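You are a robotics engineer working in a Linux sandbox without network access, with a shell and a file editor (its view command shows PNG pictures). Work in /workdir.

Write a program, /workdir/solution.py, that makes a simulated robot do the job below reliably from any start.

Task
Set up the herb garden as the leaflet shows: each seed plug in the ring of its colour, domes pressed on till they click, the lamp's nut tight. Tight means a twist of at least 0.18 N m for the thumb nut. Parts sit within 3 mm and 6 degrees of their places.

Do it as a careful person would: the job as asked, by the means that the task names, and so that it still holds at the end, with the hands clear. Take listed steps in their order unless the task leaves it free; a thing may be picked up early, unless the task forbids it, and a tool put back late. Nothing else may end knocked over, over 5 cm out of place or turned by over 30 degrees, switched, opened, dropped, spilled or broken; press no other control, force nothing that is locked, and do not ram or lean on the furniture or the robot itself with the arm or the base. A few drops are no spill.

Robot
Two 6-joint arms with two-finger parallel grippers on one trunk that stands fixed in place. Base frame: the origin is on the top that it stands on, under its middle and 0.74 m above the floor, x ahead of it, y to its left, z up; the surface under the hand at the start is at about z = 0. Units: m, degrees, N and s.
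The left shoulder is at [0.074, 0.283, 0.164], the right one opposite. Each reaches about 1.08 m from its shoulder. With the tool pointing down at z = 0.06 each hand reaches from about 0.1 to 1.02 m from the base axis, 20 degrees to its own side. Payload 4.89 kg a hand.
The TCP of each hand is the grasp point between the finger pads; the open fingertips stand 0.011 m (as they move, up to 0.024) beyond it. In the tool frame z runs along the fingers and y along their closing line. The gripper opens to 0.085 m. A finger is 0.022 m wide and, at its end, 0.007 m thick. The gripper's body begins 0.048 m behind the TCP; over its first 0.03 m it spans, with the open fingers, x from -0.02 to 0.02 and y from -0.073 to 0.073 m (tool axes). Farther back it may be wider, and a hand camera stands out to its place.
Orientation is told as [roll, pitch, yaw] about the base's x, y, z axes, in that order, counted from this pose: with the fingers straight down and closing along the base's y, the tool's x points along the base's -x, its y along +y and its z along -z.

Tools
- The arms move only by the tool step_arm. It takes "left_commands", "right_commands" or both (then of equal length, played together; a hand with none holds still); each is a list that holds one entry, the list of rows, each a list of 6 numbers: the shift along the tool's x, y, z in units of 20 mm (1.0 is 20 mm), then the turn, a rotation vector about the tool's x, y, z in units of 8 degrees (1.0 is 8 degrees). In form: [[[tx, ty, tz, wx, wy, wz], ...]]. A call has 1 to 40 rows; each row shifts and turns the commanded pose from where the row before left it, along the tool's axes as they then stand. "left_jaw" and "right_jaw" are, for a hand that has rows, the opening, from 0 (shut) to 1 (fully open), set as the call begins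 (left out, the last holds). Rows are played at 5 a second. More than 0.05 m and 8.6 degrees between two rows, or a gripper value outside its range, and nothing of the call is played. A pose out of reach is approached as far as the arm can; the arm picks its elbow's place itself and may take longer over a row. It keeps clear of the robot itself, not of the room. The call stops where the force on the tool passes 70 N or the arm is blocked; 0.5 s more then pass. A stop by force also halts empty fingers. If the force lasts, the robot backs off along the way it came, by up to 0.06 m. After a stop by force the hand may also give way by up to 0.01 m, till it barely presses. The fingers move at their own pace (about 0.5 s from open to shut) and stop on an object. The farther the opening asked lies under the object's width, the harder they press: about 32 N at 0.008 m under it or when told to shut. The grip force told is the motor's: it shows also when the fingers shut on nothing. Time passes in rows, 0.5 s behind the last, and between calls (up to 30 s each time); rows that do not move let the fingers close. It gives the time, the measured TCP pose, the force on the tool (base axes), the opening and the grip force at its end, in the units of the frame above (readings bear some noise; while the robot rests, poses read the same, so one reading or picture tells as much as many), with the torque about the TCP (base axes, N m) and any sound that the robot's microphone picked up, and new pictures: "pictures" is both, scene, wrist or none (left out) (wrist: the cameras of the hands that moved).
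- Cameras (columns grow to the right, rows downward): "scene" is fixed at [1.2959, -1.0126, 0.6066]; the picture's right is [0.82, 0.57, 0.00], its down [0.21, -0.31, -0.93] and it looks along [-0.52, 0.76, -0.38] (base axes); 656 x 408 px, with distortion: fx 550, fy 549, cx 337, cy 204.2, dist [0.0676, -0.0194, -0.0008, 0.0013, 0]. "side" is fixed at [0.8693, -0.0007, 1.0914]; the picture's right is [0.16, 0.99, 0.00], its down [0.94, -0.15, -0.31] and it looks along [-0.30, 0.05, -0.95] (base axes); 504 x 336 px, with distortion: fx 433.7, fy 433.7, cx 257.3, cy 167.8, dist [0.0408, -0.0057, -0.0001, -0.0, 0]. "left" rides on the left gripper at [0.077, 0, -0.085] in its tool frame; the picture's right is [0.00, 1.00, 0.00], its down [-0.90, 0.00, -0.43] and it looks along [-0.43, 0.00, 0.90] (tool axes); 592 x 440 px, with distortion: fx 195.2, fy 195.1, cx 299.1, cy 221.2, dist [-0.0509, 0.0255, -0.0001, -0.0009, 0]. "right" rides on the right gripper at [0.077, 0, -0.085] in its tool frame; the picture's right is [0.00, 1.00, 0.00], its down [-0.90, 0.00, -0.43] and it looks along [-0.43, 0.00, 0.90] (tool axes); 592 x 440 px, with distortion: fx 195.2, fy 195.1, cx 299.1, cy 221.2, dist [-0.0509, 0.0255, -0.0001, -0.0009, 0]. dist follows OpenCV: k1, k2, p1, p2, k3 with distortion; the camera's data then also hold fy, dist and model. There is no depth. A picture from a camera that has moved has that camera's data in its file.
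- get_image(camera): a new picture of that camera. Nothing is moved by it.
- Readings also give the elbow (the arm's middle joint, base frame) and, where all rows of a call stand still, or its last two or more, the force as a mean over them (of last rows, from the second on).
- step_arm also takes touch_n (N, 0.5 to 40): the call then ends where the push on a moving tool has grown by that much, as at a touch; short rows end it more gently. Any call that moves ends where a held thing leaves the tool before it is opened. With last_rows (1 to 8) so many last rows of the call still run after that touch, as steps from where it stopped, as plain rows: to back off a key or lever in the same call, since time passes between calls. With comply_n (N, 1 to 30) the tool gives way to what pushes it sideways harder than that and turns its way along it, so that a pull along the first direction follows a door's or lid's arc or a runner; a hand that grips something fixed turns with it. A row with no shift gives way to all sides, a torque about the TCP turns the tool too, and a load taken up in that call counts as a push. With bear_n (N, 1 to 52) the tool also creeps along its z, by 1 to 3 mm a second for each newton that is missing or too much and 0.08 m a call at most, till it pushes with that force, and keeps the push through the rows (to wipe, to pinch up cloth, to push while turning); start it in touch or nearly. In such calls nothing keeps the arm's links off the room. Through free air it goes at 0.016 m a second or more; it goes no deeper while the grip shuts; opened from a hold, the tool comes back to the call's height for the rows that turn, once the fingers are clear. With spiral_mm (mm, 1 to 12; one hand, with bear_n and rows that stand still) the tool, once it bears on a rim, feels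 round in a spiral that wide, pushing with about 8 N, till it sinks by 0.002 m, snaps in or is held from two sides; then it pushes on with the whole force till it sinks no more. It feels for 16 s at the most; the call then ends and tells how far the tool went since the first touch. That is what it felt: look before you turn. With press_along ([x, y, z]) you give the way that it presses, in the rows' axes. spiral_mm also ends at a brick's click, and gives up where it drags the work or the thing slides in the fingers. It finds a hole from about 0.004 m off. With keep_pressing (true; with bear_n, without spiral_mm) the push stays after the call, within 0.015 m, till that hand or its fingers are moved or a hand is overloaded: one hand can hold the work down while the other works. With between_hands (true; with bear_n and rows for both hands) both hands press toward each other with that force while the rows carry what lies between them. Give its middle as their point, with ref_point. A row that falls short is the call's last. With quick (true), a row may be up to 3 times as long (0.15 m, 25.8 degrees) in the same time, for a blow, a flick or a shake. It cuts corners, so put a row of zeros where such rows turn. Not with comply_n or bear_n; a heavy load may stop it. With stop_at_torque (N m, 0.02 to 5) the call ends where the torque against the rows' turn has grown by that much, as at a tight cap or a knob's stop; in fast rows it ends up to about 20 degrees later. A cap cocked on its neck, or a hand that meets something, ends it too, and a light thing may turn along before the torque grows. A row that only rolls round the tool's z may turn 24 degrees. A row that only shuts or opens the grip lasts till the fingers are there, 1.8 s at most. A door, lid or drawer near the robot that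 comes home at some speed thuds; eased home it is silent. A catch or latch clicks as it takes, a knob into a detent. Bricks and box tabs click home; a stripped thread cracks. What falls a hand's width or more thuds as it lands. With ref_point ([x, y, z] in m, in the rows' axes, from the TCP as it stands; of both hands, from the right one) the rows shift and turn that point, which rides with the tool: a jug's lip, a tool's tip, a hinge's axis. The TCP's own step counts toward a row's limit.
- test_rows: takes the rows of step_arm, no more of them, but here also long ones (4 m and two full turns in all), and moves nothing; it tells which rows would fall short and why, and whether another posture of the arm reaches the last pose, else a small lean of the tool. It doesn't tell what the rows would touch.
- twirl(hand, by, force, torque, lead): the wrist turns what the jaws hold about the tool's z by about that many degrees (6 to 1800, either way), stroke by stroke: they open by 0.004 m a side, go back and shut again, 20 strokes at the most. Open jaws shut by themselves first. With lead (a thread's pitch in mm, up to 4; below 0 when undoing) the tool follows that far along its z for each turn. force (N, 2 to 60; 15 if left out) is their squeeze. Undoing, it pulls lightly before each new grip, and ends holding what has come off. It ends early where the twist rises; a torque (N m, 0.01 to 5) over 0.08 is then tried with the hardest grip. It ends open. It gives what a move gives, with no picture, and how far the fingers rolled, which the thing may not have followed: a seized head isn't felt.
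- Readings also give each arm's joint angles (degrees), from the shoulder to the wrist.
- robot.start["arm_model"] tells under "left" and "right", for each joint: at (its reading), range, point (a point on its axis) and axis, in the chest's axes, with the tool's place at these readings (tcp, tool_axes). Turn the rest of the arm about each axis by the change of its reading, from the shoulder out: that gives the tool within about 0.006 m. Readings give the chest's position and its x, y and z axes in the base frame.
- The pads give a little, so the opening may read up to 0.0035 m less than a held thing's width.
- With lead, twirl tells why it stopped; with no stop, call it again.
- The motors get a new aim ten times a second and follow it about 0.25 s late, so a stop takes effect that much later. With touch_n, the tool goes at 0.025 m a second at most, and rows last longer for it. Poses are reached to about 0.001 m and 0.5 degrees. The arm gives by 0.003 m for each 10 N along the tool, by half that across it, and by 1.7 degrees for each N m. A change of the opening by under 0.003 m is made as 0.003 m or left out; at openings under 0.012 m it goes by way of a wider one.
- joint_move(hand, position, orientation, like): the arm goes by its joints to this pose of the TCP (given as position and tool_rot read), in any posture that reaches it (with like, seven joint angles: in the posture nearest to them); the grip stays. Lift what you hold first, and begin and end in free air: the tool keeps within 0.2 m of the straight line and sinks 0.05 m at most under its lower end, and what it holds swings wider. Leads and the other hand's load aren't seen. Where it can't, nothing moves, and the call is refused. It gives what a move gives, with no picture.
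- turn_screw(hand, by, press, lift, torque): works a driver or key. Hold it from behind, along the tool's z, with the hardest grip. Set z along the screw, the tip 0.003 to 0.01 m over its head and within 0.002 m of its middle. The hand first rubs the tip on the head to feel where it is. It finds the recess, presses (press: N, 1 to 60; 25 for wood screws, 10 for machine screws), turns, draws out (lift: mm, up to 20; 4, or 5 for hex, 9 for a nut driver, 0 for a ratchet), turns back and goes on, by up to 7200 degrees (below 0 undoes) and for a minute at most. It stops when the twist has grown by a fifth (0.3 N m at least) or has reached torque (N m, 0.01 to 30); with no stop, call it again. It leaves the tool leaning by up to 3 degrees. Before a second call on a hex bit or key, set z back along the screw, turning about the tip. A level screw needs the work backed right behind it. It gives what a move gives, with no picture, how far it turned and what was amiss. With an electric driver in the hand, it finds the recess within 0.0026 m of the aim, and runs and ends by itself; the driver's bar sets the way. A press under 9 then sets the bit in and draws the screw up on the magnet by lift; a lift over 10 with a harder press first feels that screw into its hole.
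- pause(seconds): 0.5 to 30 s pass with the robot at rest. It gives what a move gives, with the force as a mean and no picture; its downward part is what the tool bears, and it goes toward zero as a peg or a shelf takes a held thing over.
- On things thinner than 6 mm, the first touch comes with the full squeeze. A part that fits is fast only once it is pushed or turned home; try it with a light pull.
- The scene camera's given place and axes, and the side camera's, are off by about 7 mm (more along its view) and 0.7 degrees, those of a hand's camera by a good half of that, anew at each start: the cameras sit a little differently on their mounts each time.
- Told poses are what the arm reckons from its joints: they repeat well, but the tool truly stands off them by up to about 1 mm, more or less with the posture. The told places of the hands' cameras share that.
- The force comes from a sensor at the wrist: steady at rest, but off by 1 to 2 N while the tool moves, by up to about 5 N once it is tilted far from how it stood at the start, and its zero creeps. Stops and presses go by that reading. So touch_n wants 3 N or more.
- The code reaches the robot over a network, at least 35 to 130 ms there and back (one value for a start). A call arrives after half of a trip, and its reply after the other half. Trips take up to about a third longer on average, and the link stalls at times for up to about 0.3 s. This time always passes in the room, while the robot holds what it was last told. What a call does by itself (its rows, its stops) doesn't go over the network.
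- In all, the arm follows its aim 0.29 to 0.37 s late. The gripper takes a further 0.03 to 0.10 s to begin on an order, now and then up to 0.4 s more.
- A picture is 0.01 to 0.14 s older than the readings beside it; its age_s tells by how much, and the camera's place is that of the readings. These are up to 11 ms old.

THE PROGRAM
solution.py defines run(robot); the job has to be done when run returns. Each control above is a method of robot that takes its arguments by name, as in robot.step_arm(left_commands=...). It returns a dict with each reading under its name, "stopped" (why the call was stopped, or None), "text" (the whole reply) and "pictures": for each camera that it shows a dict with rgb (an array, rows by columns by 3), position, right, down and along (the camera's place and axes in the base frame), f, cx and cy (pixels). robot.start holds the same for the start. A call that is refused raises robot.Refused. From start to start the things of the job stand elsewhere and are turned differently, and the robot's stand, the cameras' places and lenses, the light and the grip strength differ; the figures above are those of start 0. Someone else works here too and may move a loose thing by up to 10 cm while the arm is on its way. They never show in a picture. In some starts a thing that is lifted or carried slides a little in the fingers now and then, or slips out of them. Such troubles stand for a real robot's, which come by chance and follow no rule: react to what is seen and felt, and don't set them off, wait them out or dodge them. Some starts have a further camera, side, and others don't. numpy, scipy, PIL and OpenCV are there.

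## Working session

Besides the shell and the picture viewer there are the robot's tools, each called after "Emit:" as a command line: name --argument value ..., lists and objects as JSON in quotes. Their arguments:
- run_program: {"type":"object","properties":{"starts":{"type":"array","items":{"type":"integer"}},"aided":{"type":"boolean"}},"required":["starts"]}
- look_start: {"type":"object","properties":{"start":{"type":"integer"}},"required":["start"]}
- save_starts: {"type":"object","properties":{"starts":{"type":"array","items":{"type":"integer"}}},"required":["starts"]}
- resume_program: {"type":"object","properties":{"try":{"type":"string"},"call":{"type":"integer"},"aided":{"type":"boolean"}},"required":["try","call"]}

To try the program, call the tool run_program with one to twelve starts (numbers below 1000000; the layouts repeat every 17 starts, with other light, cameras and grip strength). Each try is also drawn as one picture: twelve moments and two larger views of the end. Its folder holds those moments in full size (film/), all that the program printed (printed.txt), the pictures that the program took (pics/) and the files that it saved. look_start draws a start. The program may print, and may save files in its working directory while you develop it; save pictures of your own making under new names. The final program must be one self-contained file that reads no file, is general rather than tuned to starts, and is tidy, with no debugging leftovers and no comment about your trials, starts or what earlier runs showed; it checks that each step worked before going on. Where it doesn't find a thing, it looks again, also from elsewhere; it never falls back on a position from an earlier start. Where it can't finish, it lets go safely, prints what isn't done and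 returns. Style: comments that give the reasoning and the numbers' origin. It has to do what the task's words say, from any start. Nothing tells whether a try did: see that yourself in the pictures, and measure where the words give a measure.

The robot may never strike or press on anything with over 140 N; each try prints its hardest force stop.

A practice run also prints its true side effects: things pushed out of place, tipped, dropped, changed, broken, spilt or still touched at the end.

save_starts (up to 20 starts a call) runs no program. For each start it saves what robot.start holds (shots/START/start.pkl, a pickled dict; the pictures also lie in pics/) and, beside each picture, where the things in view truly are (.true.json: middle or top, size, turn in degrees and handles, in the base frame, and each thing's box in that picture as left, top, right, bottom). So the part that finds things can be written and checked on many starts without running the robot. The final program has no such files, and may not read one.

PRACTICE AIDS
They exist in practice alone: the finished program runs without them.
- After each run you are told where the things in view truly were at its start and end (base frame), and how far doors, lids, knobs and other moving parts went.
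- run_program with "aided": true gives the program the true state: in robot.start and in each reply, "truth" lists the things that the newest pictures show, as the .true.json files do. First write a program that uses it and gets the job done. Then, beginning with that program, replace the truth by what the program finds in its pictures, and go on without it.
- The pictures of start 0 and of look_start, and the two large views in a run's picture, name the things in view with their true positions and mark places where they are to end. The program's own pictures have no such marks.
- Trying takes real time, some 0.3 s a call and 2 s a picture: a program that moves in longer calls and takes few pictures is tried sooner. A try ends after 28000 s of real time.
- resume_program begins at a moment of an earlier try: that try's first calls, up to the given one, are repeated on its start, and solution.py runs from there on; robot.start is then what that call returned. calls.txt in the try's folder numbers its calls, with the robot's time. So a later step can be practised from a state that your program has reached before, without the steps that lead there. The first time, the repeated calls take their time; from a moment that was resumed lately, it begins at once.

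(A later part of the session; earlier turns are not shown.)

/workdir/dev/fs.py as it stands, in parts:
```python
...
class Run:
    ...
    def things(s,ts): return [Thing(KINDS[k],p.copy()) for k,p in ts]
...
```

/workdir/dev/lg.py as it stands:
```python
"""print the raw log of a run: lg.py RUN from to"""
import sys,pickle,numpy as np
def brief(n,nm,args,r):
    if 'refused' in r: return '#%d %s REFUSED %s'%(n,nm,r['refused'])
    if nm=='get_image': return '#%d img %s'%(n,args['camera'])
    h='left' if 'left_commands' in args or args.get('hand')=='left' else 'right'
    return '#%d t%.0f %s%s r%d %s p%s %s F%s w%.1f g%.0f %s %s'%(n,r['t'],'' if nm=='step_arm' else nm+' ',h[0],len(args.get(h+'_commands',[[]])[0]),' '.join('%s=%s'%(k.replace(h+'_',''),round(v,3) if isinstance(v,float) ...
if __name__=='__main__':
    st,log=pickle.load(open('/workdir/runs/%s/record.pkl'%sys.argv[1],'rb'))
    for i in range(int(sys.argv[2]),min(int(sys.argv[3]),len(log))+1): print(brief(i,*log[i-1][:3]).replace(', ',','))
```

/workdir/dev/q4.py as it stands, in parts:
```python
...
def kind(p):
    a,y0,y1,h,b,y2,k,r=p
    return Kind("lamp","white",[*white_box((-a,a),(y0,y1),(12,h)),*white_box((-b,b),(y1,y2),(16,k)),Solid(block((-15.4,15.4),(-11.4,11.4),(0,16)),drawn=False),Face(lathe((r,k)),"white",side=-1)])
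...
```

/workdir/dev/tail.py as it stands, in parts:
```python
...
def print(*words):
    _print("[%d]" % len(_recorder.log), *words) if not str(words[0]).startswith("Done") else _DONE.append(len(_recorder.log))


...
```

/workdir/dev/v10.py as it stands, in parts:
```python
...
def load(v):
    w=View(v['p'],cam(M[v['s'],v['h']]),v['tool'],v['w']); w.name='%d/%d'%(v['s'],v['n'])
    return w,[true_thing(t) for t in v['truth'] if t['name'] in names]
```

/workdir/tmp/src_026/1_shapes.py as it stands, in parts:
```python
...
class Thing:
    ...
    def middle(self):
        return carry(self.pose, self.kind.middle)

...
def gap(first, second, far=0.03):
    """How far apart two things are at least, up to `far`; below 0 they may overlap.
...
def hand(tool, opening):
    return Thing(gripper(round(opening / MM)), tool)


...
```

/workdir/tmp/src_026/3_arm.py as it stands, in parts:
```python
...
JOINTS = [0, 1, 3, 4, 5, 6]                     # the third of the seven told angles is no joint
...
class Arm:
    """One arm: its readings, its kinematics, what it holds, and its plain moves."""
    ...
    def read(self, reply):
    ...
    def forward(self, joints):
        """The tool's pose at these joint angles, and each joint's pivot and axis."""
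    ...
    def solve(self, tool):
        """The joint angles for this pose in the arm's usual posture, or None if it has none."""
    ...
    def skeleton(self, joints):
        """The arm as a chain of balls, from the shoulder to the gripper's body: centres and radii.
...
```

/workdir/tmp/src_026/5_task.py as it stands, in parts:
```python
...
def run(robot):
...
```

View /workdir/runs/026_start1033/film.png

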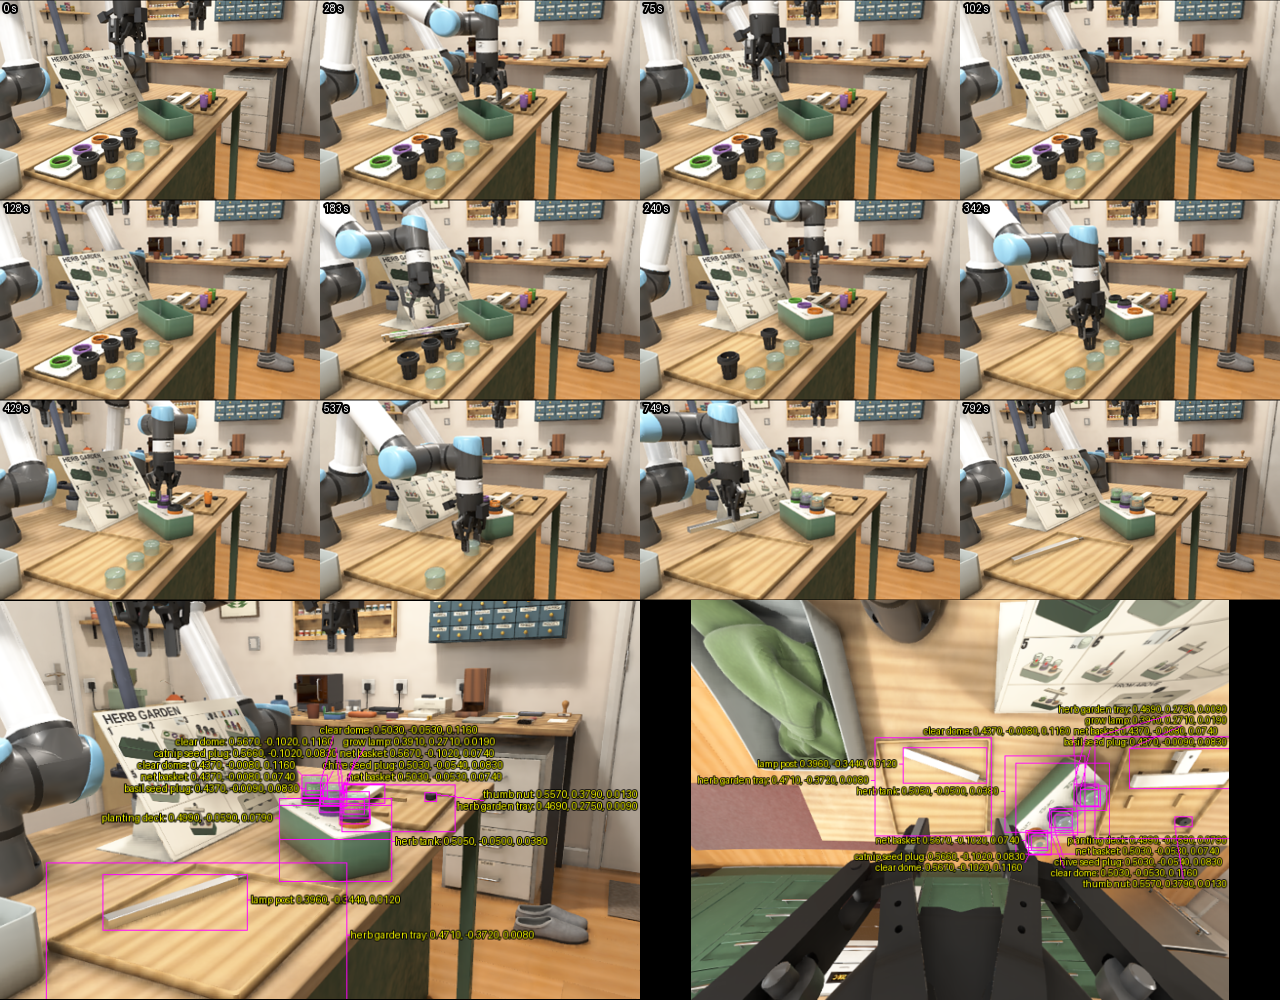

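```bash
cd /workdir/dev; cat rp.py | head -80; cat > q25.py <<'EOF'
from fs import *
r=Run(sys.argv[1]); n=int(sys.argv[2]); side=sys.argv[3]
st,log=pickle.load(open(r.R.dir+'/record.pkl','rb'))
robot=types.SimpleNamespace(start=pickle.load(open('../shots/%s/start.pkl'%sys.argv[1].split('start')[1],'rb')))
arm=Arm(robot,side); arm.read(log[n-1][2]); print(log[n-1][2]['stopped'])
J=np.array(log[n-1][2][side+'_joint angles'])[JOINTS]; print(J, arm.solve(arm.tool))
tool,piv,ax=arm.forward(J); print(piv.round(3)); print(ax.round(2)); print(tool.round(3))
c,rad=arm.skeleton(J); print('lowest',(c[:,2]-rad).min())
f=[f for f in r.fits if f['n']<=n and f['who']=='measure'][-1]
for t in r.things(f['others']):
    d=cdist(c,t.points)-rad[:,None]; i=np.unravel_index(d.argmin(),d.shape)
    print(t.kind.name,t.middle.round(3),'links',d.min().round(3),c[i[0]].round(3),'hand',round(gap(hand(arm.tool,arm.opening),t,.1),3))
EOF
python3 q25.py 026_start1033 312 right; python3 q25.py 026_start1040 261 left; python3 lg.py 026_start1040 250 264 | cut -c1-200
```

```text
"""Replay a recorded try offline.  python3 rp.py RUN [-v] ; module use: replay(RUN, hook)"""
from t0 import *
import os, traceback
names={'herb tank':TANK,'planting deck':DECK,'lamp post':POST,'grow lamp':LAMP,'net basket':BASKET,'basil seed plug':PLUGS['green'],'chive seed plug':PLUGS['purple'],'catnip seed plug':PLUGS['orange'],'clear dome':DOME,'thumb nut':NUT,'herb garden leaflet':LEAFLET}
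class End(BaseException): pass
class Replay:
    class Refused(Exception): pass
    def __init__(s,run,upto=None):
        s.dir='/workdir/runs/'+run; s.start,s.log=pickle.load(open(s.dir+'/record.pkl','rb')); s.n=0; s.upto=upto or len(s.log); s.truth=s.start.get('truth',[]); s.verbose=False
        files=[f for f in sorted(glob.glob(s.dir+'/pics/*.png'),key=lambda f:int(os.path.basename(f).split('_')[0])) if not os.path.basename(f).startswith('000')]; s.files=dict(zip([i+1 for i,l in enumerate(s.log) if l[2].get('pictures')],files))
    def __getattr__(s,name):
        def call(**a):
            if s.n>=s.upto: raise End('end of record')
            if name=='get_image':
                while s.log[s.n][0]!='get_image' and s.n<s.upto-1: s.n+=1; s.catch_up()
            elif s.log[s.n][0]=='get_image' and s.n: # an extra move that the record lacks
                k=s.n
                while s.log[k][0]=='get_image': k-=1
                return s.log[k][2]
            nm,args,r,_=s.log[s.n]; s.n+=1
            if 'refused' in r: raise s.Refused(r['refused'])
            r=dict(r); r['pictures']={c:dict(p,rgb=cv2.imread(s.files[s.n])[:,:,::-1].copy()) for c,p in r['pictures'].items()}
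            if r.get('truth'): s.truth=r['truth']
            if s.verbose and nm!='get_image': print('   ',brief(s.n,nm,args,r))
            return r
        return call
    def catch_up(s):
        r=s.log[s.n-1][2]
        for a in s.arms:
            if a.side+'_position' in r: a.read(r)
def brief(n,nm,args,r):
    h='left' if 'left_commands' in args or args.get('hand')=='left' else 'right'
    return '#%d t=%.0f %s %s rows %d %s -> p %s rot %s F %s w %.1f g %.0f %s %s'%(n,r['t'],nm[:5],h[0],len(args.get(h+'_commands',[[]])[0]),{k:(round(v,3) if isinstance(v,float) else v) for k,v in args.items() if 'commands' not in k and k!='press_along'},np.round(np.array(r[h+'_position'])*1000,1).tolist(),r[h+'_tool_rot'],r[h+'_ft_force'],r[h+'_width']*1000,r[h+'_finger_force'],(r['stopped'] or '')[:75],[l for l in r['text'].split('\n') if l.startswith(('heard','fingers rolled')) or 'leant' in l] or '')
def vs_truth(t,truth):
    c=[x for x in truth if names.get(x['name']) is t.kind]
    if not c: return ''
    lo,hi=t.points.min(0),t.points.max(0); x=min(c,key=lambda x:np.linalg.norm(np.array(x['centre'])-t.middle))
    return ' err %s true yaw %.0f tilt %s'%(np.round((t.middle-x['centre'])*1000,1).tolist(),x['yaw'],x.get('tilt',''))
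FITS=[]
def replay(run,upto=None,verbose=True,quiet_search=True):
    R=Replay(run,upto); R.verbose=verbose; fit0,search0,look0,init0=S.fit,S.search,S.Arm.look,S.Arm.__init__; depth=[0]; R.arms=[]; R.views={}
    def fit(things,views,others,doubt,*a,**k):
        before=[replace(t) for t in things]; sure=fit0(things,views,others,doubt,*a,**k)
        if not depth[0]:
            who=sys._getframe(1).f_code.co_name
            FITS.append(dict(who=who,n=R.n,before=before,after=[replace(t) for t in things],views=list(views),others=[replace(t) for t in others],doubt=doubt,a=a,k=k,sure=sure,truth=R.truth))
            if verbose and (who!='forget_moved' or sure<.55): print('  fit[%d] %s v%s %.2f %s moved %s%s%s'%(len(FITS)-1,who,[v.n for v in views],sure,desc(things[0]),np.round((things[0].middle-before[0].middle)*1000,1).tolist(),vs_truth(things[0],R.truth),' mount %s'%mdesc(k['camera']) if k.get('camera') else ''))
        return sure
    def search(kind,view,*a,**k):
        depth[0]+=1; res=search0(kind,view,*a,**k); depth[0]-=1
        if verbose and res: print('  search v%d'%view.n,[desc(t) for t in res[:4]])
        return res
    def look(self): v=look0(self); v.n=R.n; v.opening_=self.opening; R.views[R.n]=v; return v
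    def init(self,*a): init0(self,*a); R.arms.append(self)
    S.fit,S.search,S.Arm.look,S.Arm.__init__=fit,search,look,init
    g0=S.Gardener.__init__
    def ginit(self,r): g0(self,r); R.g=self
    S.Gardener.__init__=ginit
    try: S.run(R)
    except End as e: print(e)
    except Exception: traceback.print_exc()
    S.fit,S.search,S.Arm.look,S.Arm.__init__,S.Gardener.__init__=fit0,search0,look0,init0,g0
    return R
def show(ids,scale=2,crop=True,path='../tmp/a.png',width=1800):
    sheet([overlay(v,FITS[i]['after'],FITS[i]['others'],scale=scale,crop=crop,text='%d v%d %.2f'%(i,v.n,FITS[i]['sure'])) for i in ids for v in FITS[i]['views']],path,width)
if __name__=='__main__':
    R=replay(sys.argv[1],int(sys.argv[2]) if len(sys.argv)>2 and sys.argv[2]!='0' else None)
    if len(sys.argv)>3: show(list(map(int,sys.argv[3].split(','))),scale=float(sys.argv[4]) if len(sys.argv)>4 else 2,crop=len(sys.argv)<=5)
stopped in row 11 (right hand): the arm was blocked (hand on something outside); the commanded pose is now the measured one
[ 21.3  26.1 115.4  94.6 130.7 -30.6] [ 21.26488317  26.14248294 115.3444666   94.5615731  130.68606996 -30.62834363]
[[ 0.06  -0.42   0.164]
 [ 0.01  -0.291  0.164]
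 [ 0.232 -0.345  0.546]
 [ 0.459 -0.257  0.239]
 [ 0.413 -0.138  0.239]
 [ 0.449 -0.194  0.114]]
[[ 0.    0.    1.  ]
 [-0.36  0.93  0.  ]
 [-0.36  0.93  0.  ]
 [ 0.36 -0.93  0.  ]
 [-0.64 -0.25  0.73]
 [-0.28 -0.81 -0.52]]
[[-0.182 -0.943 -0.279  0.409]
 [-0.485  0.333 -0.809 -0.309]
 [ 0.855 -0.012 -0.518  0.04 ]
 [ 0.     0.     0.     1.   ]]
lowest 0.06207615010453516
leaflet [ 0.21  -0.009  0.132] links 0.053 [ 0.073 -0.267  0.303] hand 0.078
lamp [0.392 0.268 0.017] links 0.306 [ 0.431 -0.166  0.176] hand 0.1
nut [0.556 0.379 0.013] links 0.513 [ 0.422 -0.152  0.208] hand 0.1
tank [ 0.499 -0.054  0.038] links 0.062 [ 0.451 -0.188  0.118] hand 0.034
deck [ 0.492 -0.064  0.078] links 0.062 [ 0.451 -0.188  0.118] hand 0.03
basket [ 0.431 -0.012  0.074] links 0.098 [ 0.435 -0.173  0.161] hand 0.087
basket [ 0.496 -0.059  0.074] links 0.061 [ 0.451 -0.188  0.118] hand 0.048
basket [ 0.562 -0.106  0.074] links 0.062 [ 0.451 -0.188  0.118] hand 0.049
green plug [ 0.43  -0.013  0.083] links 0.096 [ 0.431 -0.166  0.176] hand 0.094
purple plug [ 0.495 -0.06   0.083] links 0.066 [ 0.451 -0.188  0.118] hand 0.055
orange plug [ 0.562 -0.107  0.083] links 0.068 [ 0.451 -0.188  0.118] hand 0.056
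dome [ 0.431 -0.012  0.116] links 0.087 [ 0.431 -0.166  0.176] hand 0.09
dome [ 0.496 -0.059  0.116] links 0.058 [ 0.435 -0.173  0.161] hand 0.049
dome [ 0.562 -0.105  0.116] links 0.064 [ 0.451 -0.188  0.118] hand 0.051
None
[ 54.1  23.8 104.1 156.3 122.8  45.1] [ 54.11396789  23.76705545 104.14894434 156.28195048 122.79581385  45.08618596]
[[ 0.06   0.42   0.164]
 [-0.052  0.339  0.164]
 [ 0.155  0.277  0.553]
 [ 0.336  0.026  0.312]
 [ 0.233 -0.048  0.312]
 [ 0.352 -0.12   0.286]]
[[ 0.    0.   -1.  ]
 [ 0.81  0.59  0.  ]
 [ 0.81  0.59 -0.  ]
 [-0.81 -0.59  0.  ]
 [ 0.52 -0.71  0.48]
 [-0.67  0.01  0.74]]
[[-0.739  0.008  0.673  0.448]
 [ 0.006  1.    -0.006 -0.121]
 [-0.673 -0.001 -0.739  0.181]
 [ 0.     0.     0.     1.   ]]
lowest 0.09389999999999998
leaflet [0.249 0.017 0.132] links 0.009 [ 0.233 -0.048  0.312] hand 0.047
lamp [0.447 0.212 0.019] links 0.261 [0.336 0.026 0.312] hand 0.1
nut [0.62  0.308 0.013] links 0.431 [0.336 0.026 0.312] hand 0.1
tank [ 0.513 -0.121  0.038] links 0.18 [ 0.352 -0.12   0.286] hand 0.08
deck [ 0.524 -0.12   0.078] links 0.189 [ 0.352 -0.12   0.286] hand 0.073
basket [ 0.518 -0.2    0.074] links 0.192 [ 0.352 -0.12   0.286] hand 0.079
basket [ 0.519 -0.12   0.074] links 0.181 [ 0.352 -0.12   0.286] hand 0.066
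basket [ 0.519 -0.04   0.074] links 0.193 [ 0.352 -0.12   0.286] hand 0.08
green plug [ 0.518 -0.201  0.083] links 0.185 [ 0.352 -0.12   0.286] hand 0.079
purple plug [ 0.519 -0.12   0.083] links 0.172 [ 0.352 -0.12   0.286] hand 0.058
orange plug [ 0.52  -0.039  0.083] links 0.186 [ 0.352 -0.12   0.286] hand 0.079
dome [ 0.519 -0.201  0.116] links 0.173 [ 0.352 -0.12   0.286] hand 0.068
dome [ 0.52  -0.12   0.116] links 0.161 [ 0.352 -0.12   0.286] hand 0.046
dome [ 0.52  -0.04   0.116] links 0.173 [ 0.352 -0.12   0.286] hand 0.069
#250 t584 l r25 touch_n=4 p[446.9,-120.6,200.7] [0.1,-42.1,-0.8] F[-2.0,1.3,0.3] w22.1 g33 stopped in row 17 (left hand): the force on the tool changed 
#251 t586 l r3 bear_n=6.2 p[447.1,-120.4,198.7] [0.1,-42.1,-0.8] F[-1.2,1.5,3.7] w22.1 g33  
#252 t587 l r10 touch_n=4 p[447.0,-120.7,196.3] [0.1,-42.2,-0.8] F[-1.5,1.3,0.1] w22.1 g33 stopped in row 3 (left hand): the force on the tool changed  
#253 t589 l r3 bear_n=6.2 p[447.4,-120.5,194.0] [0.1,-42.1,-0.8] F[-0.7,1.3,2.9] w22.1 g33  
#254 t590 l r8 touch_n=4 p[447.5,-120.6,192.8] [0.1,-42.2,-0.8] F[-1.3,1.2,1.3] w22.1 g33 stopped in row 3 (left hand): the force on the tool changed  
#255 t591 l r3 bear_n=6.2 p[447.5,-120.7,190.8] [0.1,-42.1,-0.8] F[-1.3,1.7,2.0] w22.1 g33  
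#256 t592 l r7 touch_n=4 p[447.5,-120.4,190.2] [0.1,-42.1,-0.8] F[-0.8,0.8,-1.3] w22.1 g33 stopped in row 2 (left hand): the force on the tool changed  
#257 t594 l r3 bear_n=6.2 p[447.4,-120.8,190.6] [0.2,-42.2,-0.8] F[0.6,2.5,6.7] w22.1 g33  
#258 t595 l r7 touch_n=4 p[447.6,-120.5,186.3] [0.1,-42.2,-0.8] F[-1.7,1.5,0.0] w22.1 g33 stopped in row 4 (left hand): the force on the tool changed  
#259 t596 l r3 bear_n=15.2 p[447.7,-120.3,181.4] [-0.1,-42.2,-0.5] F[2.3,1.0,7.3] w22.1 g32  
#260 t598 l r3 touch_n=4 p[448.1,-120.6,180.6] [0.1,-42.0,-0.6] F[-0.7,1.3,2.0] w22.1 g33 stopped in row 3 (left hand): the force on the tool changed  ['the left forearm leant on something,up to 11 N'
#261 t599 l r3 bear_n=15.2 p[447.6,-120.6,180.5] [0.0,-42.3,-0.5] F[0.0,3.5,12.0] w22.1 g32  ['the left forearm leant on something,up to 8 N']
#262 t602 l r3 jaw=0.378 p[447.6,-120.6,180.5] [0.0,-42.3,-0.5] F[-2.1,1.6,1.2] w32.0 g0  ['the left forearm leant on something,up to 8 N']
#263 t606 l r16 jaw=0.471 p[457.0,-120.4,295.2] [0.0,0.0,-0.7] F[-0.1,-0.2,-0.2] w40.0 g0  
#264 img left
```

```bash
cd /workdir/dev; python3 fs.py 026_start1034 58 137 2>&1 | cut -c1-200 | grep -v "^#.* r[0-9]* *p\[" | head -90
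```

```text
#59 t161 r r3 jaw=1.0 p[474.3,-133.7,131.7] [-0.1,-0.1,-101.1] F[-0.5,-0.2,-0.3] w84.8 g0  
#60 t167 r r26 jaw=1.0 p[512.9,-181.0,239.8] [0.1,0.3,0.1] F[-0.1,0.4,0.2] w84.8 g0  
     fit[45] forget_moved v[61] 0.05 basket (546.6 -231.7 5.1) yaw 1.3 tilt 0.9 moved [0.0, 0.0, 0.0] err [-15.2, 30.7, 0.1] true yaw 87 tilt 1
     fit[49] forget_moved v[61] 0.55 dome (623.4 -232.4 3.8) yaw -1.0 tilt 0.1 moved [-0.4, -0.0, -0.0] err [0.4, -0.4, -1.3] true yaw 89 tilt 0
#62 t169 r r7 jaw=1.0 p[513.3,-99.3,240.1] [0.1,0.3,0.1] F[0.2,-0.2,0.2] w84.8 g0  
     fit[54] forget_moved v[63] 0.43 dome (624.9 -232.5 4.1) yaw -1.0 tilt 0.1 moved [1.0, -0.1, 0.3] err [1.8, -0.5, -1.0] true yaw 89 tilt 0
     fit[56] fit_propped v[63] 0.62 deck (475.3 -179.3 37.4) yaw -33.2 tilt 40.5 moved [1.5, -0.2, -10.5] err [-0.8, -1.7, 2.4] true yaw -33 tilt 15
     fit[57] fit_propped v[63] 0.62 deck (475.7 -179.3 36.3) yaw -33.1 tilt 39.6 moved [1.4, 0.3, -9.2] err [-0.6, -1.8, 1.4] true yaw -33 tilt 15
     fit[58] fit_propped v[63] 0.96 deck (480.6 -173.9 32.8) yaw -33.1 tilt 15.1 moved [2.1, 1.3, -8.5] err [0.8, -0.8, -0.1] true yaw -33 tilt 15
     fit[59] fit_propped v[63] 0.96 deck (480.6 -173.8 32.8) yaw -33.1 tilt 15.0 moved [1.1, 0.8, -6.5] err [0.8, -0.8, -0.1] true yaw -33 tilt 15
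     fit[60] fit_propped v[63] 0.96 deck (480.6 -173.9 32.7) yaw -33.1 tilt 15.0 moved [-0.1, -0.3, -4.9] err [0.8, -0.8, -0.2] true yaw -33 tilt 15
     fit[61] fit_propped v[63] 0.96 deck (480.6 -173.9 32.7) yaw -33.1 tilt 15.0 moved [-1.4, -1.7, -3.5] err [0.8, -0.8, -0.1] true yaw -33 tilt 15
     fit[62] fit_propped v[63] 0.74 deck (484.8 -167.3 31.6) yaw -33.0 tilt 25.3 moved [-0.7, -0.9, -4.6] err [2.8, 1.7, -1.9] true yaw -33 tilt 15
     fit[63] fit_propped v[63] 0.73 deck (484.8 -167.3 31.5) yaw -33.0 tilt 25.2 moved [-2.0, -2.8, -4.4] err [2.8, 1.7, -2.0] true yaw -33 tilt 15
     fit[64] fit_propped v[63] 0.50 deck (490.0 -157.3 37.5) yaw -33.4 tilt 63.6 moved [-0.1, 0.2, -3.6] err [5.8, 6.6, -0.8] true yaw -33 tilt 15
     fit[65] fit_propped v[61, 63] 0.90 deck (480.4 -173.9 32.4) yaw -33.1 tilt 14.9 moved [-0.2, -0.1, -0.3] err [0.6, -1.0, -0.5] true yaw -33 tilt 15
     fit[66] take_stock v[61, 63] 0.89 deck (480.5 -173.9 32.4) yaw -33.1 tilt 14.9 moved [0.0, -0.0, 0.0] err [0.6, -1.0, -0.5] true yaw -33 tilt 15
     fit[67] fit_propped v[61, 63] 0.90 deck (480.4 -173.9 32.4) yaw -33.1 tilt 14.9 moved [-0.2, -0.2, -0.4] err [0.6, -0.9, -0.4] true yaw -33 tilt 15
     fit[68] take_stock v[61, 63] 0.89 deck (480.5 -173.9 32.4) yaw -33.1 tilt 14.9 moved [0.0, -0.0, -0.0] err [0.6, -1.0, -0.5] true yaw -33 tilt 15
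     fit[69] fit_propped v[61, 63] 0.90 deck (480.4 -173.9 32.4) yaw -33.1 tilt 14.9 moved [-0.2, -0.2, -0.4] err [0.6, -1.0, -0.4] true yaw -33 tilt 15
     fit[70] take_stock v[61, 63] 0.90 deck (480.5 -173.9 32.4) yaw -33.1 tilt 14.9 moved [0.0, -0.0, -0.0] err [0.6, -1.0, -0.5] true yaw -33 tilt 15
#64 t174 r r8 jaw=1.0 p[433.0,-39.5,239.5] [-0.1,0.1,0.1] F[1.0,-0.5,-0.3] w84.8 g0  
#66 t177 r r12 jaw=1.0 p[432.7,-239.9,240.1] [-0.1,0.1,0.1] F[0.2,0.5,0.6] w84.8 g0  
#68 t180 r r10 jaw=1.0 p[593.3,-239.5,240.1] [-0.1,0.1,0.1] F[-0.3,0.2,0.4] w84.8 g0  
     fit[85] take_stock v[61, 69] 0.86 dome (623.0 -232.7 4.7) yaw -1.4 tilt 0.2 moved [0.3, 0.2, -0.6] err [0.0, -0.7, -0.5] true yaw 89 tilt 0
#70 t184 r r12 jaw=1.0 p[592.5,-39.9,239.2] [-0.1,0.1,0.1] F[0.4,-0.4,0.3] w84.8 g0  
#72 t189 r r19 jaw=0.753 p[477.3,-163.3,163.0] [4.3,-14.1,-63.9] F[1.4,-0.3,0.2] w64.0 g0  
     fit[93] measure v[73] 0.96 deck (479.9 -173.3 33.6) yaw -33.1 tilt 15.0 moved [-0.4, 0.8, 1.3] err [0.2, -0.2, 0.8] true yaw -33 tilt 15
     fit[95] measure v[73, 75] 0.94 deck (480.0 -173.1 33.9) yaw -33.1 tilt 15.0 moved [0.0, 0.1, 0.2] err [0.2, -0.0, 1.0] true yaw -33 tilt 15
#77 t197 r r19 touch_n=4 p[478.6,-161.8,63.8] [3.3,-14.7,-64.2] F[0.6,-0.4,0.3] w64.0 g0  
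#78 t199 r r4 jaw=0.0 p[478.6,-161.7,63.9] [3.4,-14.8,-64.2] F[0.7,-0.3,0.1] w54.1 g34  
     fit[96] trial v[80] 0.85 deck (556.8 -93.6 99.0) yaw -46.1 tilt 0.3 moved [0.2, -0.1, -0.6] err [0.8, -0.5, 0.5] true yaw -46 tilt 0
     fit[97] follow_garden v[80] 0.92 tank (537.6 -19.5 0.0) yaw -46.6 tilt 0.0 moved [0.4, -0.9, 0.0] err [-0.2, 0.2, -0.5] true yaw -47 tilt 0
     fit[98] seat v[80] 0.91 tank (537.5 -19.6 0.0) yaw -46.6 tilt 0.0 moved [-0.0, -0.0, 0.0] err [-0.2, 0.2, -0.5] true yaw -47 tilt 0
     fit[99] trial v[82] 0.85 deck (537.8 -19.7 80.3) yaw -46.7 tilt 0.1 moved [-0.0, -0.0, -0.1] err [0.8, -0.7, 0.8] true yaw -47 tilt 0
     fit[143] trial v[82] 0.86 deck (537.8 -19.7 80.4) yaw -46.7 tilt 0.0 moved [-0.1, 0.4, -3.1] err [0.8, -0.7, 0.9] true yaw -47 tilt 0
     fit[191] follow_garden v[82] 0.89 tank (538.6 -20.1 0.0) yaw -46.7 tilt 0.0 moved [1.1, -0.6, 0.0] err [0.9, -0.3, -0.5] true yaw -47 tilt 0
     fit[192] seat v[80, 82] 0.83 tank (538.5 -20.0 0.0) yaw -46.5 tilt 0.0 moved [-0.1, 0.2, 0.0] err [0.7, -0.2, -0.5] true yaw -47 tilt 0
#84 t215 r r8 touch_n=4 p[542.9,-15.9,101.0] [-0.2,0.1,-76.8] F[-0.1,0.3,-1.2] w54.1 g35 stopped in row 8 (right hand): the force on the tool changed 
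#85 t216 r r3 bear_n=5.5 p[543.2,-15.8,100.5] [-0.1,0.0,-76.8] F[0.3,0.2,4.5] w54.1 g35  
#86 t218 r r3 jaw=0.754 p[543.2,-15.8,100.5] [-0.1,0.0,-76.8] F[0.8,0.0,0.1] w64.4 g0  
#87 t220 r r6 jaw=0.758 p[538.7,-19.7,135.4] [-0.1,0.0,-76.8] F[-0.3,0.6,-0.3] w64.4 g0  
     fit[193] sits v[88] 0.89 deck (538.7 -19.9 68.0) yaw -46.7 tilt 0.2 moved [0.2, 0.1, -0.0] err [-0.3, -0.8, -0.5] true yaw -47 tilt 0
#89 t222 r r7 jaw=0.758 p[488.0,42.2,153.3] [-0.1,0.0,-76.8] F[0.8,-0.5,-0.5] w64.4 g0  
     fit[194] sits v[90] 0.08 basket (488.1 42.4 43.9) yaw -46.5 tilt 0.0 moved [0.0, 0.0, 0.0] err [-73.9, 305.4, 38.9] true yaw 87 tilt 0
#91 t225 r r7 jaw=0.758 p[505.9,-32.9,154.4] [-0.1,0.1,-76.8] F[-0.2,0.3,0.3] w64.4 g0  
     fit[195] sits v[92] 0.47 basket (488.1 42.4 43.9) yaw -46.5 tilt 0.0 moved [0.0, 0.0, 0.0] err [-73.9, 305.4, 38.9] true yaw 87 tilt 0
#93 t230 r r21 jaw=0.758 p[562.9,60.0,153.1] [-0.1,0.2,13.3] F[0.5,0.0,-0.1] w64.4 g0  
     fit[196] sits v[94] 0.48 basket (488.1 42.4 43.9) yaw -46.5 tilt 0.0 moved [0.0, 0.0, 0.0] err [-73.9, 305.4, 38.9] true yaw 87 tilt 0
#95 t241 r r22 jaw=0.729 p[620.3,-433.9,147.8] [0.2,0.9,-16.4] F[-0.1,-0.7,0.5] w61.1 g0  
     fit[202] measure v[96] 1.00 basket (544.1 -410.4 6.0) yaw -1.5 tilt 0.8 moved [-0.4, 0.8, -0.3] err [-0.6, -0.7, 1.0] true yaw 89 tilt 0
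     fit[207] measure v[96, 98] 0.92 basket (543.6 -410.6 6.2) yaw -1.2 tilt 1.2 moved [-0.2, -0.0, 0.2] err [-0.8, -0.7, 1.2] true yaw 89 tilt 0
     fit[208] measure v[96, 98] 0.86 basket (544.7 -410.9 5.0) yaw -1.2 tilt 0.0 moved [1.1, -0.3, 0.0] err [-0.3, -0.9, 0.0] true yaw 89 tilt 0
#102 t251 r r11 touch_n=4 p[545.3,-411.0,67.3] [0.0,-0.1,-16.0] F[0.4,0.2,0.2] w61.1 g0  
#103 t253 r r4 jaw=0.0 p[545.1,-410.9,67.0] [0.0,-0.1,-16.0] F[0.2,-0.1,-0.1] w50.2 g35  
     fit[209] trial v[105] 0.88 basket (553.9 78.3 114.0) yaw 43.4 tilt 1.1 moved [-0.2, -0.2, -0.3] err [0.4, -0.4, -0.0] true yaw 134 tilt 0
     fit[210] follow_garden v[105] 0.78 tank (539.4 -20.3 0.0) yaw -46.6 tilt 0.0 moved [0.9, -0.3, 0.0] err [1.6, -1.5, -0.5] true yaw -47 tilt 0
     fit[211] seat v[105] 0.92 deck (539.6 -20.1 68.0) yaw -46.7 tilt 0.3 moved [-0.0, 0.1, -0.0] err [0.6, -1.1, -0.5] true yaw -47 tilt 0
     fit[212] trial v[107] 0.77 basket (487.7 41.8 94.9) yaw 43.4 tilt 0.7 moved [-0.1, -0.1, -0.1] err [0.1, -0.1, -0.1] true yaw 134 tilt 1
     fit[220] trial v[107] 0.77 basket (486.7 41.5 95.1) yaw 43.4 tilt 1.9 moved [0.0, 0.1, -0.0] err [-0.4, -0.2, 0.1] true yaw 134 tilt 1
     fit[304] follow_garden v[107] 0.93 tank (539.1 -20.3 0.0) yaw -46.5 tilt 0.0 moved [-0.3, -0.0, 0.0] err [1.3, -1.5, -0.5] true yaw -47 tilt 0
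     fit[305] seat v[105, 107] 0.93 deck (539.5 -20.1 68.0) yaw -46.7 tilt 0.3 moved [0.1, 0.1, -0.0] err [0.5, -1.1, -0.5] true yaw -47 tilt 0
#109 t270 r r18 touch_n=4 p[488.4,42.1,114.1] [0.4,-1.5,28.4] F[0.4,-0.6,-0.5] w50.2 g35  
#110 t272 r r3 jaw=0.708 p[488.4,42.1,114.0] [0.4,-1.5,28.9] F[0.2,-0.2,-0.2] w60.1 g0  
#111 t273 r r6 jaw=0.707 p[487.6,42.0,154.9] [0.2,0.1,28.9] F[-0.3,0.0,0.1] w60.1 g0  
     fit[306] sits v[112] 0.88 basket (488.5 43.2 43.6) yaw 43.5 tilt 0.0 moved [-0.6, 1.1, -0.0] err [0.5, 0.2, -0.4] true yaw 132 tilt 0
#113 t276 r r7 jaw=0.707 p[543.4,-16.1,153.7] [0.2,0.1,28.9] F[0.6,0.1,0.1] w60.1 g0  
     fit[307] sits v[114] 0.18 basket (546.5 -13.5 44.0) yaw -46.5 tilt 0.1 moved [2.9, 2.7, -0.0] err [58.5, -56.5, -0.0] true yaw 132 tilt 0
#115 t278 r r7 jaw=0.707 p[610.8,21.6,153.5] [0.2,0.1,28.9] F[-0.8,-1.0,-0.4] w60.1 g0  
     fit[308] sits v[116] 0.49 basket (543.6 -16.2 44.0) yaw -46.5 tilt 0.0 moved [0.0, 0.0, 0.0] err [55.6, -59.2, -0.0] true yaw 132 tilt 0
#117 t283 r r21 jaw=0.707 p[506.5,52.0,154.2] [-0.1,0.1,118.8] F[0.5,-0.6,0.0] w60.1 g0  
     fit[309] sits v[118] 0.33 basket (543.6 -16.2 44.0) yaw -46.5 tilt 0.0 moved [0.0, 0.0, 0.0] err [55.6, -59.2, -0.0] true yaw 132 tilt 0
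#119 t292 r r26 jaw=0.729 p[623.2,-319.9,143.8] [0.2,0.2,0.7] F[-0.1,-0.5,0.4] w63.4 g0  
     fit[314] measure v[120] 1.00 basket (545.8 -321.2 5.7) yaw 0.6 tilt 0.1 moved [-0.8, 0.2, -0.2] err [-0.1, -1.2, 0.7] true yaw 89 tilt 0
     fit[317] measure v[120, 122] 0.93 basket (544.7 -320.7 6.0) yaw 0.6 tilt 1.4 moved [-0.4, 0.3, 0.2] err [-0.6, -0.9, 1.0] true yaw 89 tilt 0
     fit[318] measure v[120, 122] 0.84 basket (546.0 -321.0 5.0) yaw 0.6 tilt 0.0 moved [1.3, -0.3, 0.0] err [0.0, -1.0, 0.0] true yaw 89 tilt 0
#124 t299 r r11 touch_n=4 p[546.4,-320.8,76.9] [0.3,0.2,0.7] F[0.2,-0.5,0.4] w63.4 g0 stopped in row 9 (right hand): the force on the tool changed 
#125 t303 r r17 jaw=0.746 p[543.4,-15.7,152.5] [-0.2,-0.1,0.6] F[-0.7,-0.2,0.2] w63.4 g0  
     fit[319] sits v[126] 0.19 basket (547.0 -15.0 44.0) yaw -46.5 tilt 0.1 moved [3.5, 1.2, -0.0] err [59.1, -57.9, -0.0] true yaw 132 tilt 0
#127 t305 r r7 jaw=0.746 p[620.9,-15.5,154.3] [-0.2,-0.1,0.6] F[-0.5,0.1,0.2] w63.4 g0  
     fit[320] sits v[128] 0.49 basket (543.6 -16.2 44.0) yaw -46.5 tilt 0.0 moved [0.0, 0.0, 0.0] err [55.6, -59.2, -0.0] true yaw 132 tilt 0
#129 t310 r r21 jaw=0.746 p[542.6,61.4,153.3] [-0.3,0.3,90.3] F[0.5,-0.2,-0.1] w63.4 g0  
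     fit[321] sits v[130] 0.41 basket (542.0 -11.1 44.0) yaw -46.5 tilt 0.2 moved [-1.6, 5.2, -0.0] err [54.0, -54.0, -0.0] true yaw 132 tilt 0
#131 t318 r r21 jaw=0.729 p[622.5,-319.5,144.3] [-0.1,-0.1,0.4] F[0.4,0.1,0.8] w63.4 g0  
     fit[326] measure v[132] 1.00 basket (546.0 -321.0 5.2) yaw 0.6 tilt 0.0 moved [0.0, 0.0, 0.2] err [0.0, -1.0, 0.2] true yaw 89 tilt 0
     fit[329] measure v[132, 134] 0.92 basket (544.9 -321.1 5.9) yaw 0.5 tilt 1.3 moved [-0.4, -0.0, 0.7] err [-0.4, -1.0, 0.9] true yaw 89 tilt 0
     fit[330] measure v[132, 134] 0.87 basket (546.2 -321.0 5.0) yaw 0.4 tilt 0.0 moved [1.3, 0.1, 0.0] err [0.2, -1.0, 0.0] true yaw 89 tilt 0
#136 t325 r r11 touch_n=4 p[546.7,-321.1,77.0] [-0.1,-0.2,0.4] F[-0.2,-0.9,0.6] w63.4 g0 stopped in row 9 (right hand): the force on the tool changed 
#137 t329 r r17 jaw=0.746 p[543.2,-15.9,153.5] [-0.1,-0.1,0.4] F[0.6,-0.7,0.0] w63.4 g0  
```

View /workdir/runs/026_start1034/film.png

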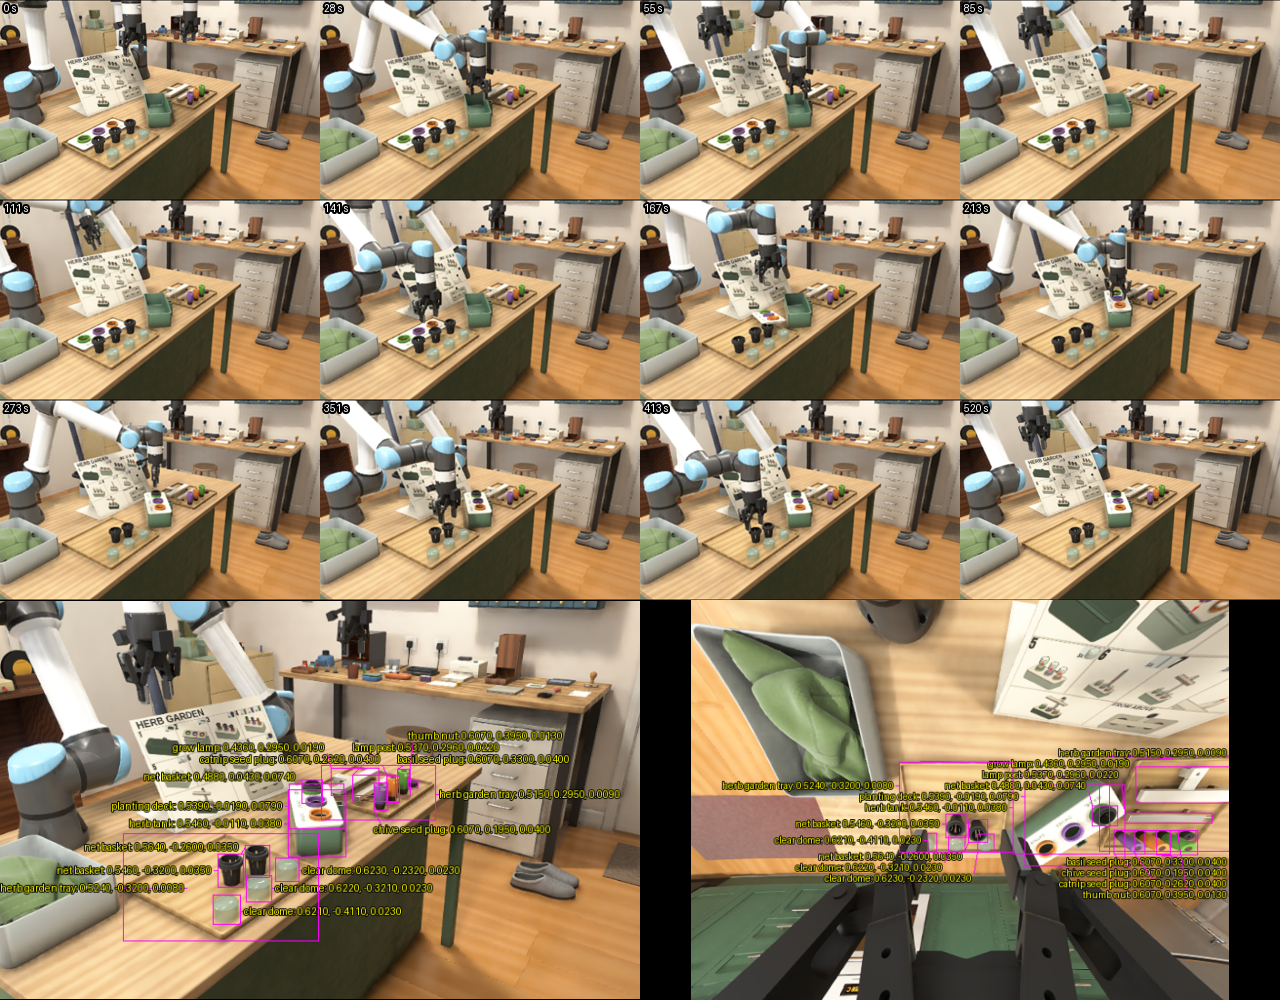

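```bash
cd /workdir; python3 - <<'EOF'
import glob,re,collections
starts=set()
for f in sorted(glob.glob('runs/*/printed.txt')):
    L=open(f).read().split('\n'); run=f.split('/')[1]
    if any('set up' in l for l in L): starts.add(run.split('start')[1])
    for i,l in enumerate(L):
        if ('not in the fingers' in l or 'slipped' in l) and not any('test drop' in x for x in L[max(0,i-2):i]): print(run,l[:110])
print(len(starts))
EOF
cd dev; cat > q26.py <<'EOF'
import glob,pickle,collections,numpy as np
D=collections.defaultdict(list)
for f in sorted(glob.glob('../runs/02[1-9]*/fits.pkl')):
    F=pickle.load(open(f,'rb')); prev=None; group=[]
    def flush():
        if group: D[group[0][0],group[0][2]].append([round(g[1],2) for g in group])
    last=None
    for i,x in enumerate(F):
        if x['who']=='sits':
            if last!=i-1 or group[0][0]!=x['after'][0][0]:
                flush(); group=[]; placed=F[i-1]['who']=='seat' and x['n']-F[i-1]['n']<40 and np.linalg.norm(F[i-1]['views'][-1][1][:2,3]-x['before'][0][1][:2,3])<.05
            group.append((x['after'][0][0],x['sure'],placed)); last=i
    flush()
for k,v in sorted(D.items()):
    m=sorted(max(g) for g in v); print(k,len(v),m[:8],'..',m[-4:], 'multi',[g for g in v if len(g)>1][:8] if k[1] else '')
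EOF
python3 q26.py
```

```text
011_start4 The post has to be tried again: the post is not in the fingers.
014_start9 [457] The post has to be tried again: the post is not in the fingers.
020_start1008 [265] The post has to be tried again: the post is not in the fingers.
021_start102 [56] The deck has to be tried again: the deck is not in the fingers.
022_start1012 [312] The post has to be tried again: the post is not in the fingers.
024_start1016 [49] The deck has to be tried again: the deck is not in the fingers.
025_start1016 [56] The deck has to be tried again: the deck is not in the fingers.
025_start1028 [622] Gave up: the post is not in the fingers.
026_start1016 [57] The deck has to be tried again: the deck is not in the fingers.
026_start1033 [288] The post has to be tried again: the post is not in the fingers.
77
('basket', False) 9 [np.float64(0.41), np.float64(0.44), np.float64(0.46), np.float64(0.47), np.float64(0.47), np.float64(0.48), np.float64(0.49), np.float64(0.49)] .. [np.float64(0.48), np.float64(0.49), np.float64(0.49), np.float64(0.49)] multi 
('basket', np.True_) 171 [np.float64(0.71), np.float64(0.74), np.float64(0.74), np.float64(0.75), np.float64(0.75), np.float64(0.76), np.float64(0.76), np.float64(0.78)] .. [np.float64(0.95), np.float64(0.96), np.float64(0.97), np.float64(0.99)] multi [[np.float64(0.92), np.float64(0.19), np.float64(0.6), np.float64(0.53)], [np.float64(0.88), np.float64(0.18), np.float64(0.37), np.float64(0.23)], [np.float64(0.93), np.float64(0.2), np.float64(0.43), np.float64(0.3)], [np.float64(0.85), np.float64(0.19), np.float64(0.41), np.float64(0.5)], [np.float64(0.88), np.float64(0.18), np.float64(0.49), np.float64(0.33)]]
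('deck', False) 6 [np.float64(0.1), np.float64(0.1), np.float64(0.11), np.float64(0.11), np.float64(0.11), np.float64(0.12)] .. [np.float64(0.11), np.float64(0.11), np.float64(0.11), np.float64(0.12)] multi 
('deck', np.True_) 58 [np.float64(0.81), np.float64(0.86), np.float64(0.86), np.float64(0.87), np.float64(0.87), np.float64(0.89), np.float64(0.89), np.float64(0.89)] .. [np.float64(0.98), np.float64(0.98), np.float64(0.99), np.float64(0.99)] multi []
('dome', False) 2 [np.float64(0.43), np.float64(0.62)] .. [np.float64(0.43), np.float64(0.62)] multi 
('dome', np.True_) 159 [np.float64(0.3), np.float64(0.47), np.float64(0.87), np.float64(0.87), np.float64(0.88), np.float64(0.88), np.float64(0.88), np.float64(0.88)] .. [np.float64(0.99), np.float64(1.0), np.float64(1.0), np.float64(1.0)] multi [[np.float64(0.42), np.float64(0.46), np.float64(0.47)], [np.float64(0.3), np.float64(0.2), np.float64(0.17)]]
('green plug', np.True_) 56 [np.float64(0.84), np.float64(0.93), np.float64(0.95), np.float64(0.95), np.float64(0.98), np.float64(0.98), np.float64(0.99), np.float64(0.99)] .. [np.float64(1.0), np.float64(1.0), np.float64(1.0), np.float64(1.0)] multi []
('lamp', np.True_) 47 [np.float64(0.61), np.float64(0.73), np.float64(0.82), np.float64(0.85), np.float64(0.85), np.float64(0.86), np.float64(0.87), np.float64(0.88)] .. [np.float64(0.98), np.float64(0.98), np.float64(0.98), np.float64(0.99)] multi [[np.float64(0.19), np.float64(0.73)]]
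('nut', np.True_) 46 [np.float64(0.81), np.float64(0.85), np.float64(0.85), np.float64(0.88), np.float64(0.88), np.float64(0.9), np.float64(0.9), np.float64(0.9)] .. [np.float64(1.0), np.float64(1.0), np.float64(1.0), np.float64(1.0)] multi []
('orange plug', np.True_) 55 [np.float64(0.92), np.float64(0.94), np.float64(0.97), np.float64(0.98), np.float64(0.98), np.float64(0.99), np.float64(0.99), np.float64(0.99)] .. [np.float64(1.0), np.float64(1.0), np.float64(1.0), np.float64(1.0)] multi []
('post', False) 1 [np.float64(0.22)] .. [np.float64(0.22)] multi 
('post', np.True_) 47 [np.float64(0.78), np.float64(0.79), np.float64(0.8), np.float64(0.82), np.float64(0.83), np.float64(0.84), np.float64(0.84), np.float64(0.84)] .. [np.float64(0.99), np.float64(0.99), np.float64(0.99), np.float64(1.0)] multi [[np.float64(0.42), np.float64(0.84)]]
('purple plug', np.True_) 56 [np.float64(0.95), np.float64(0.95), np.float64(0.95), np.float64(0.95), np.float64(0.96), np.float64(0.96), np.float64(0.96), np.float64(0.97)] .. [np.float64(1.0), np.float64(1.0), np.float64(1.0), np.float64(1.0)] multi []
```

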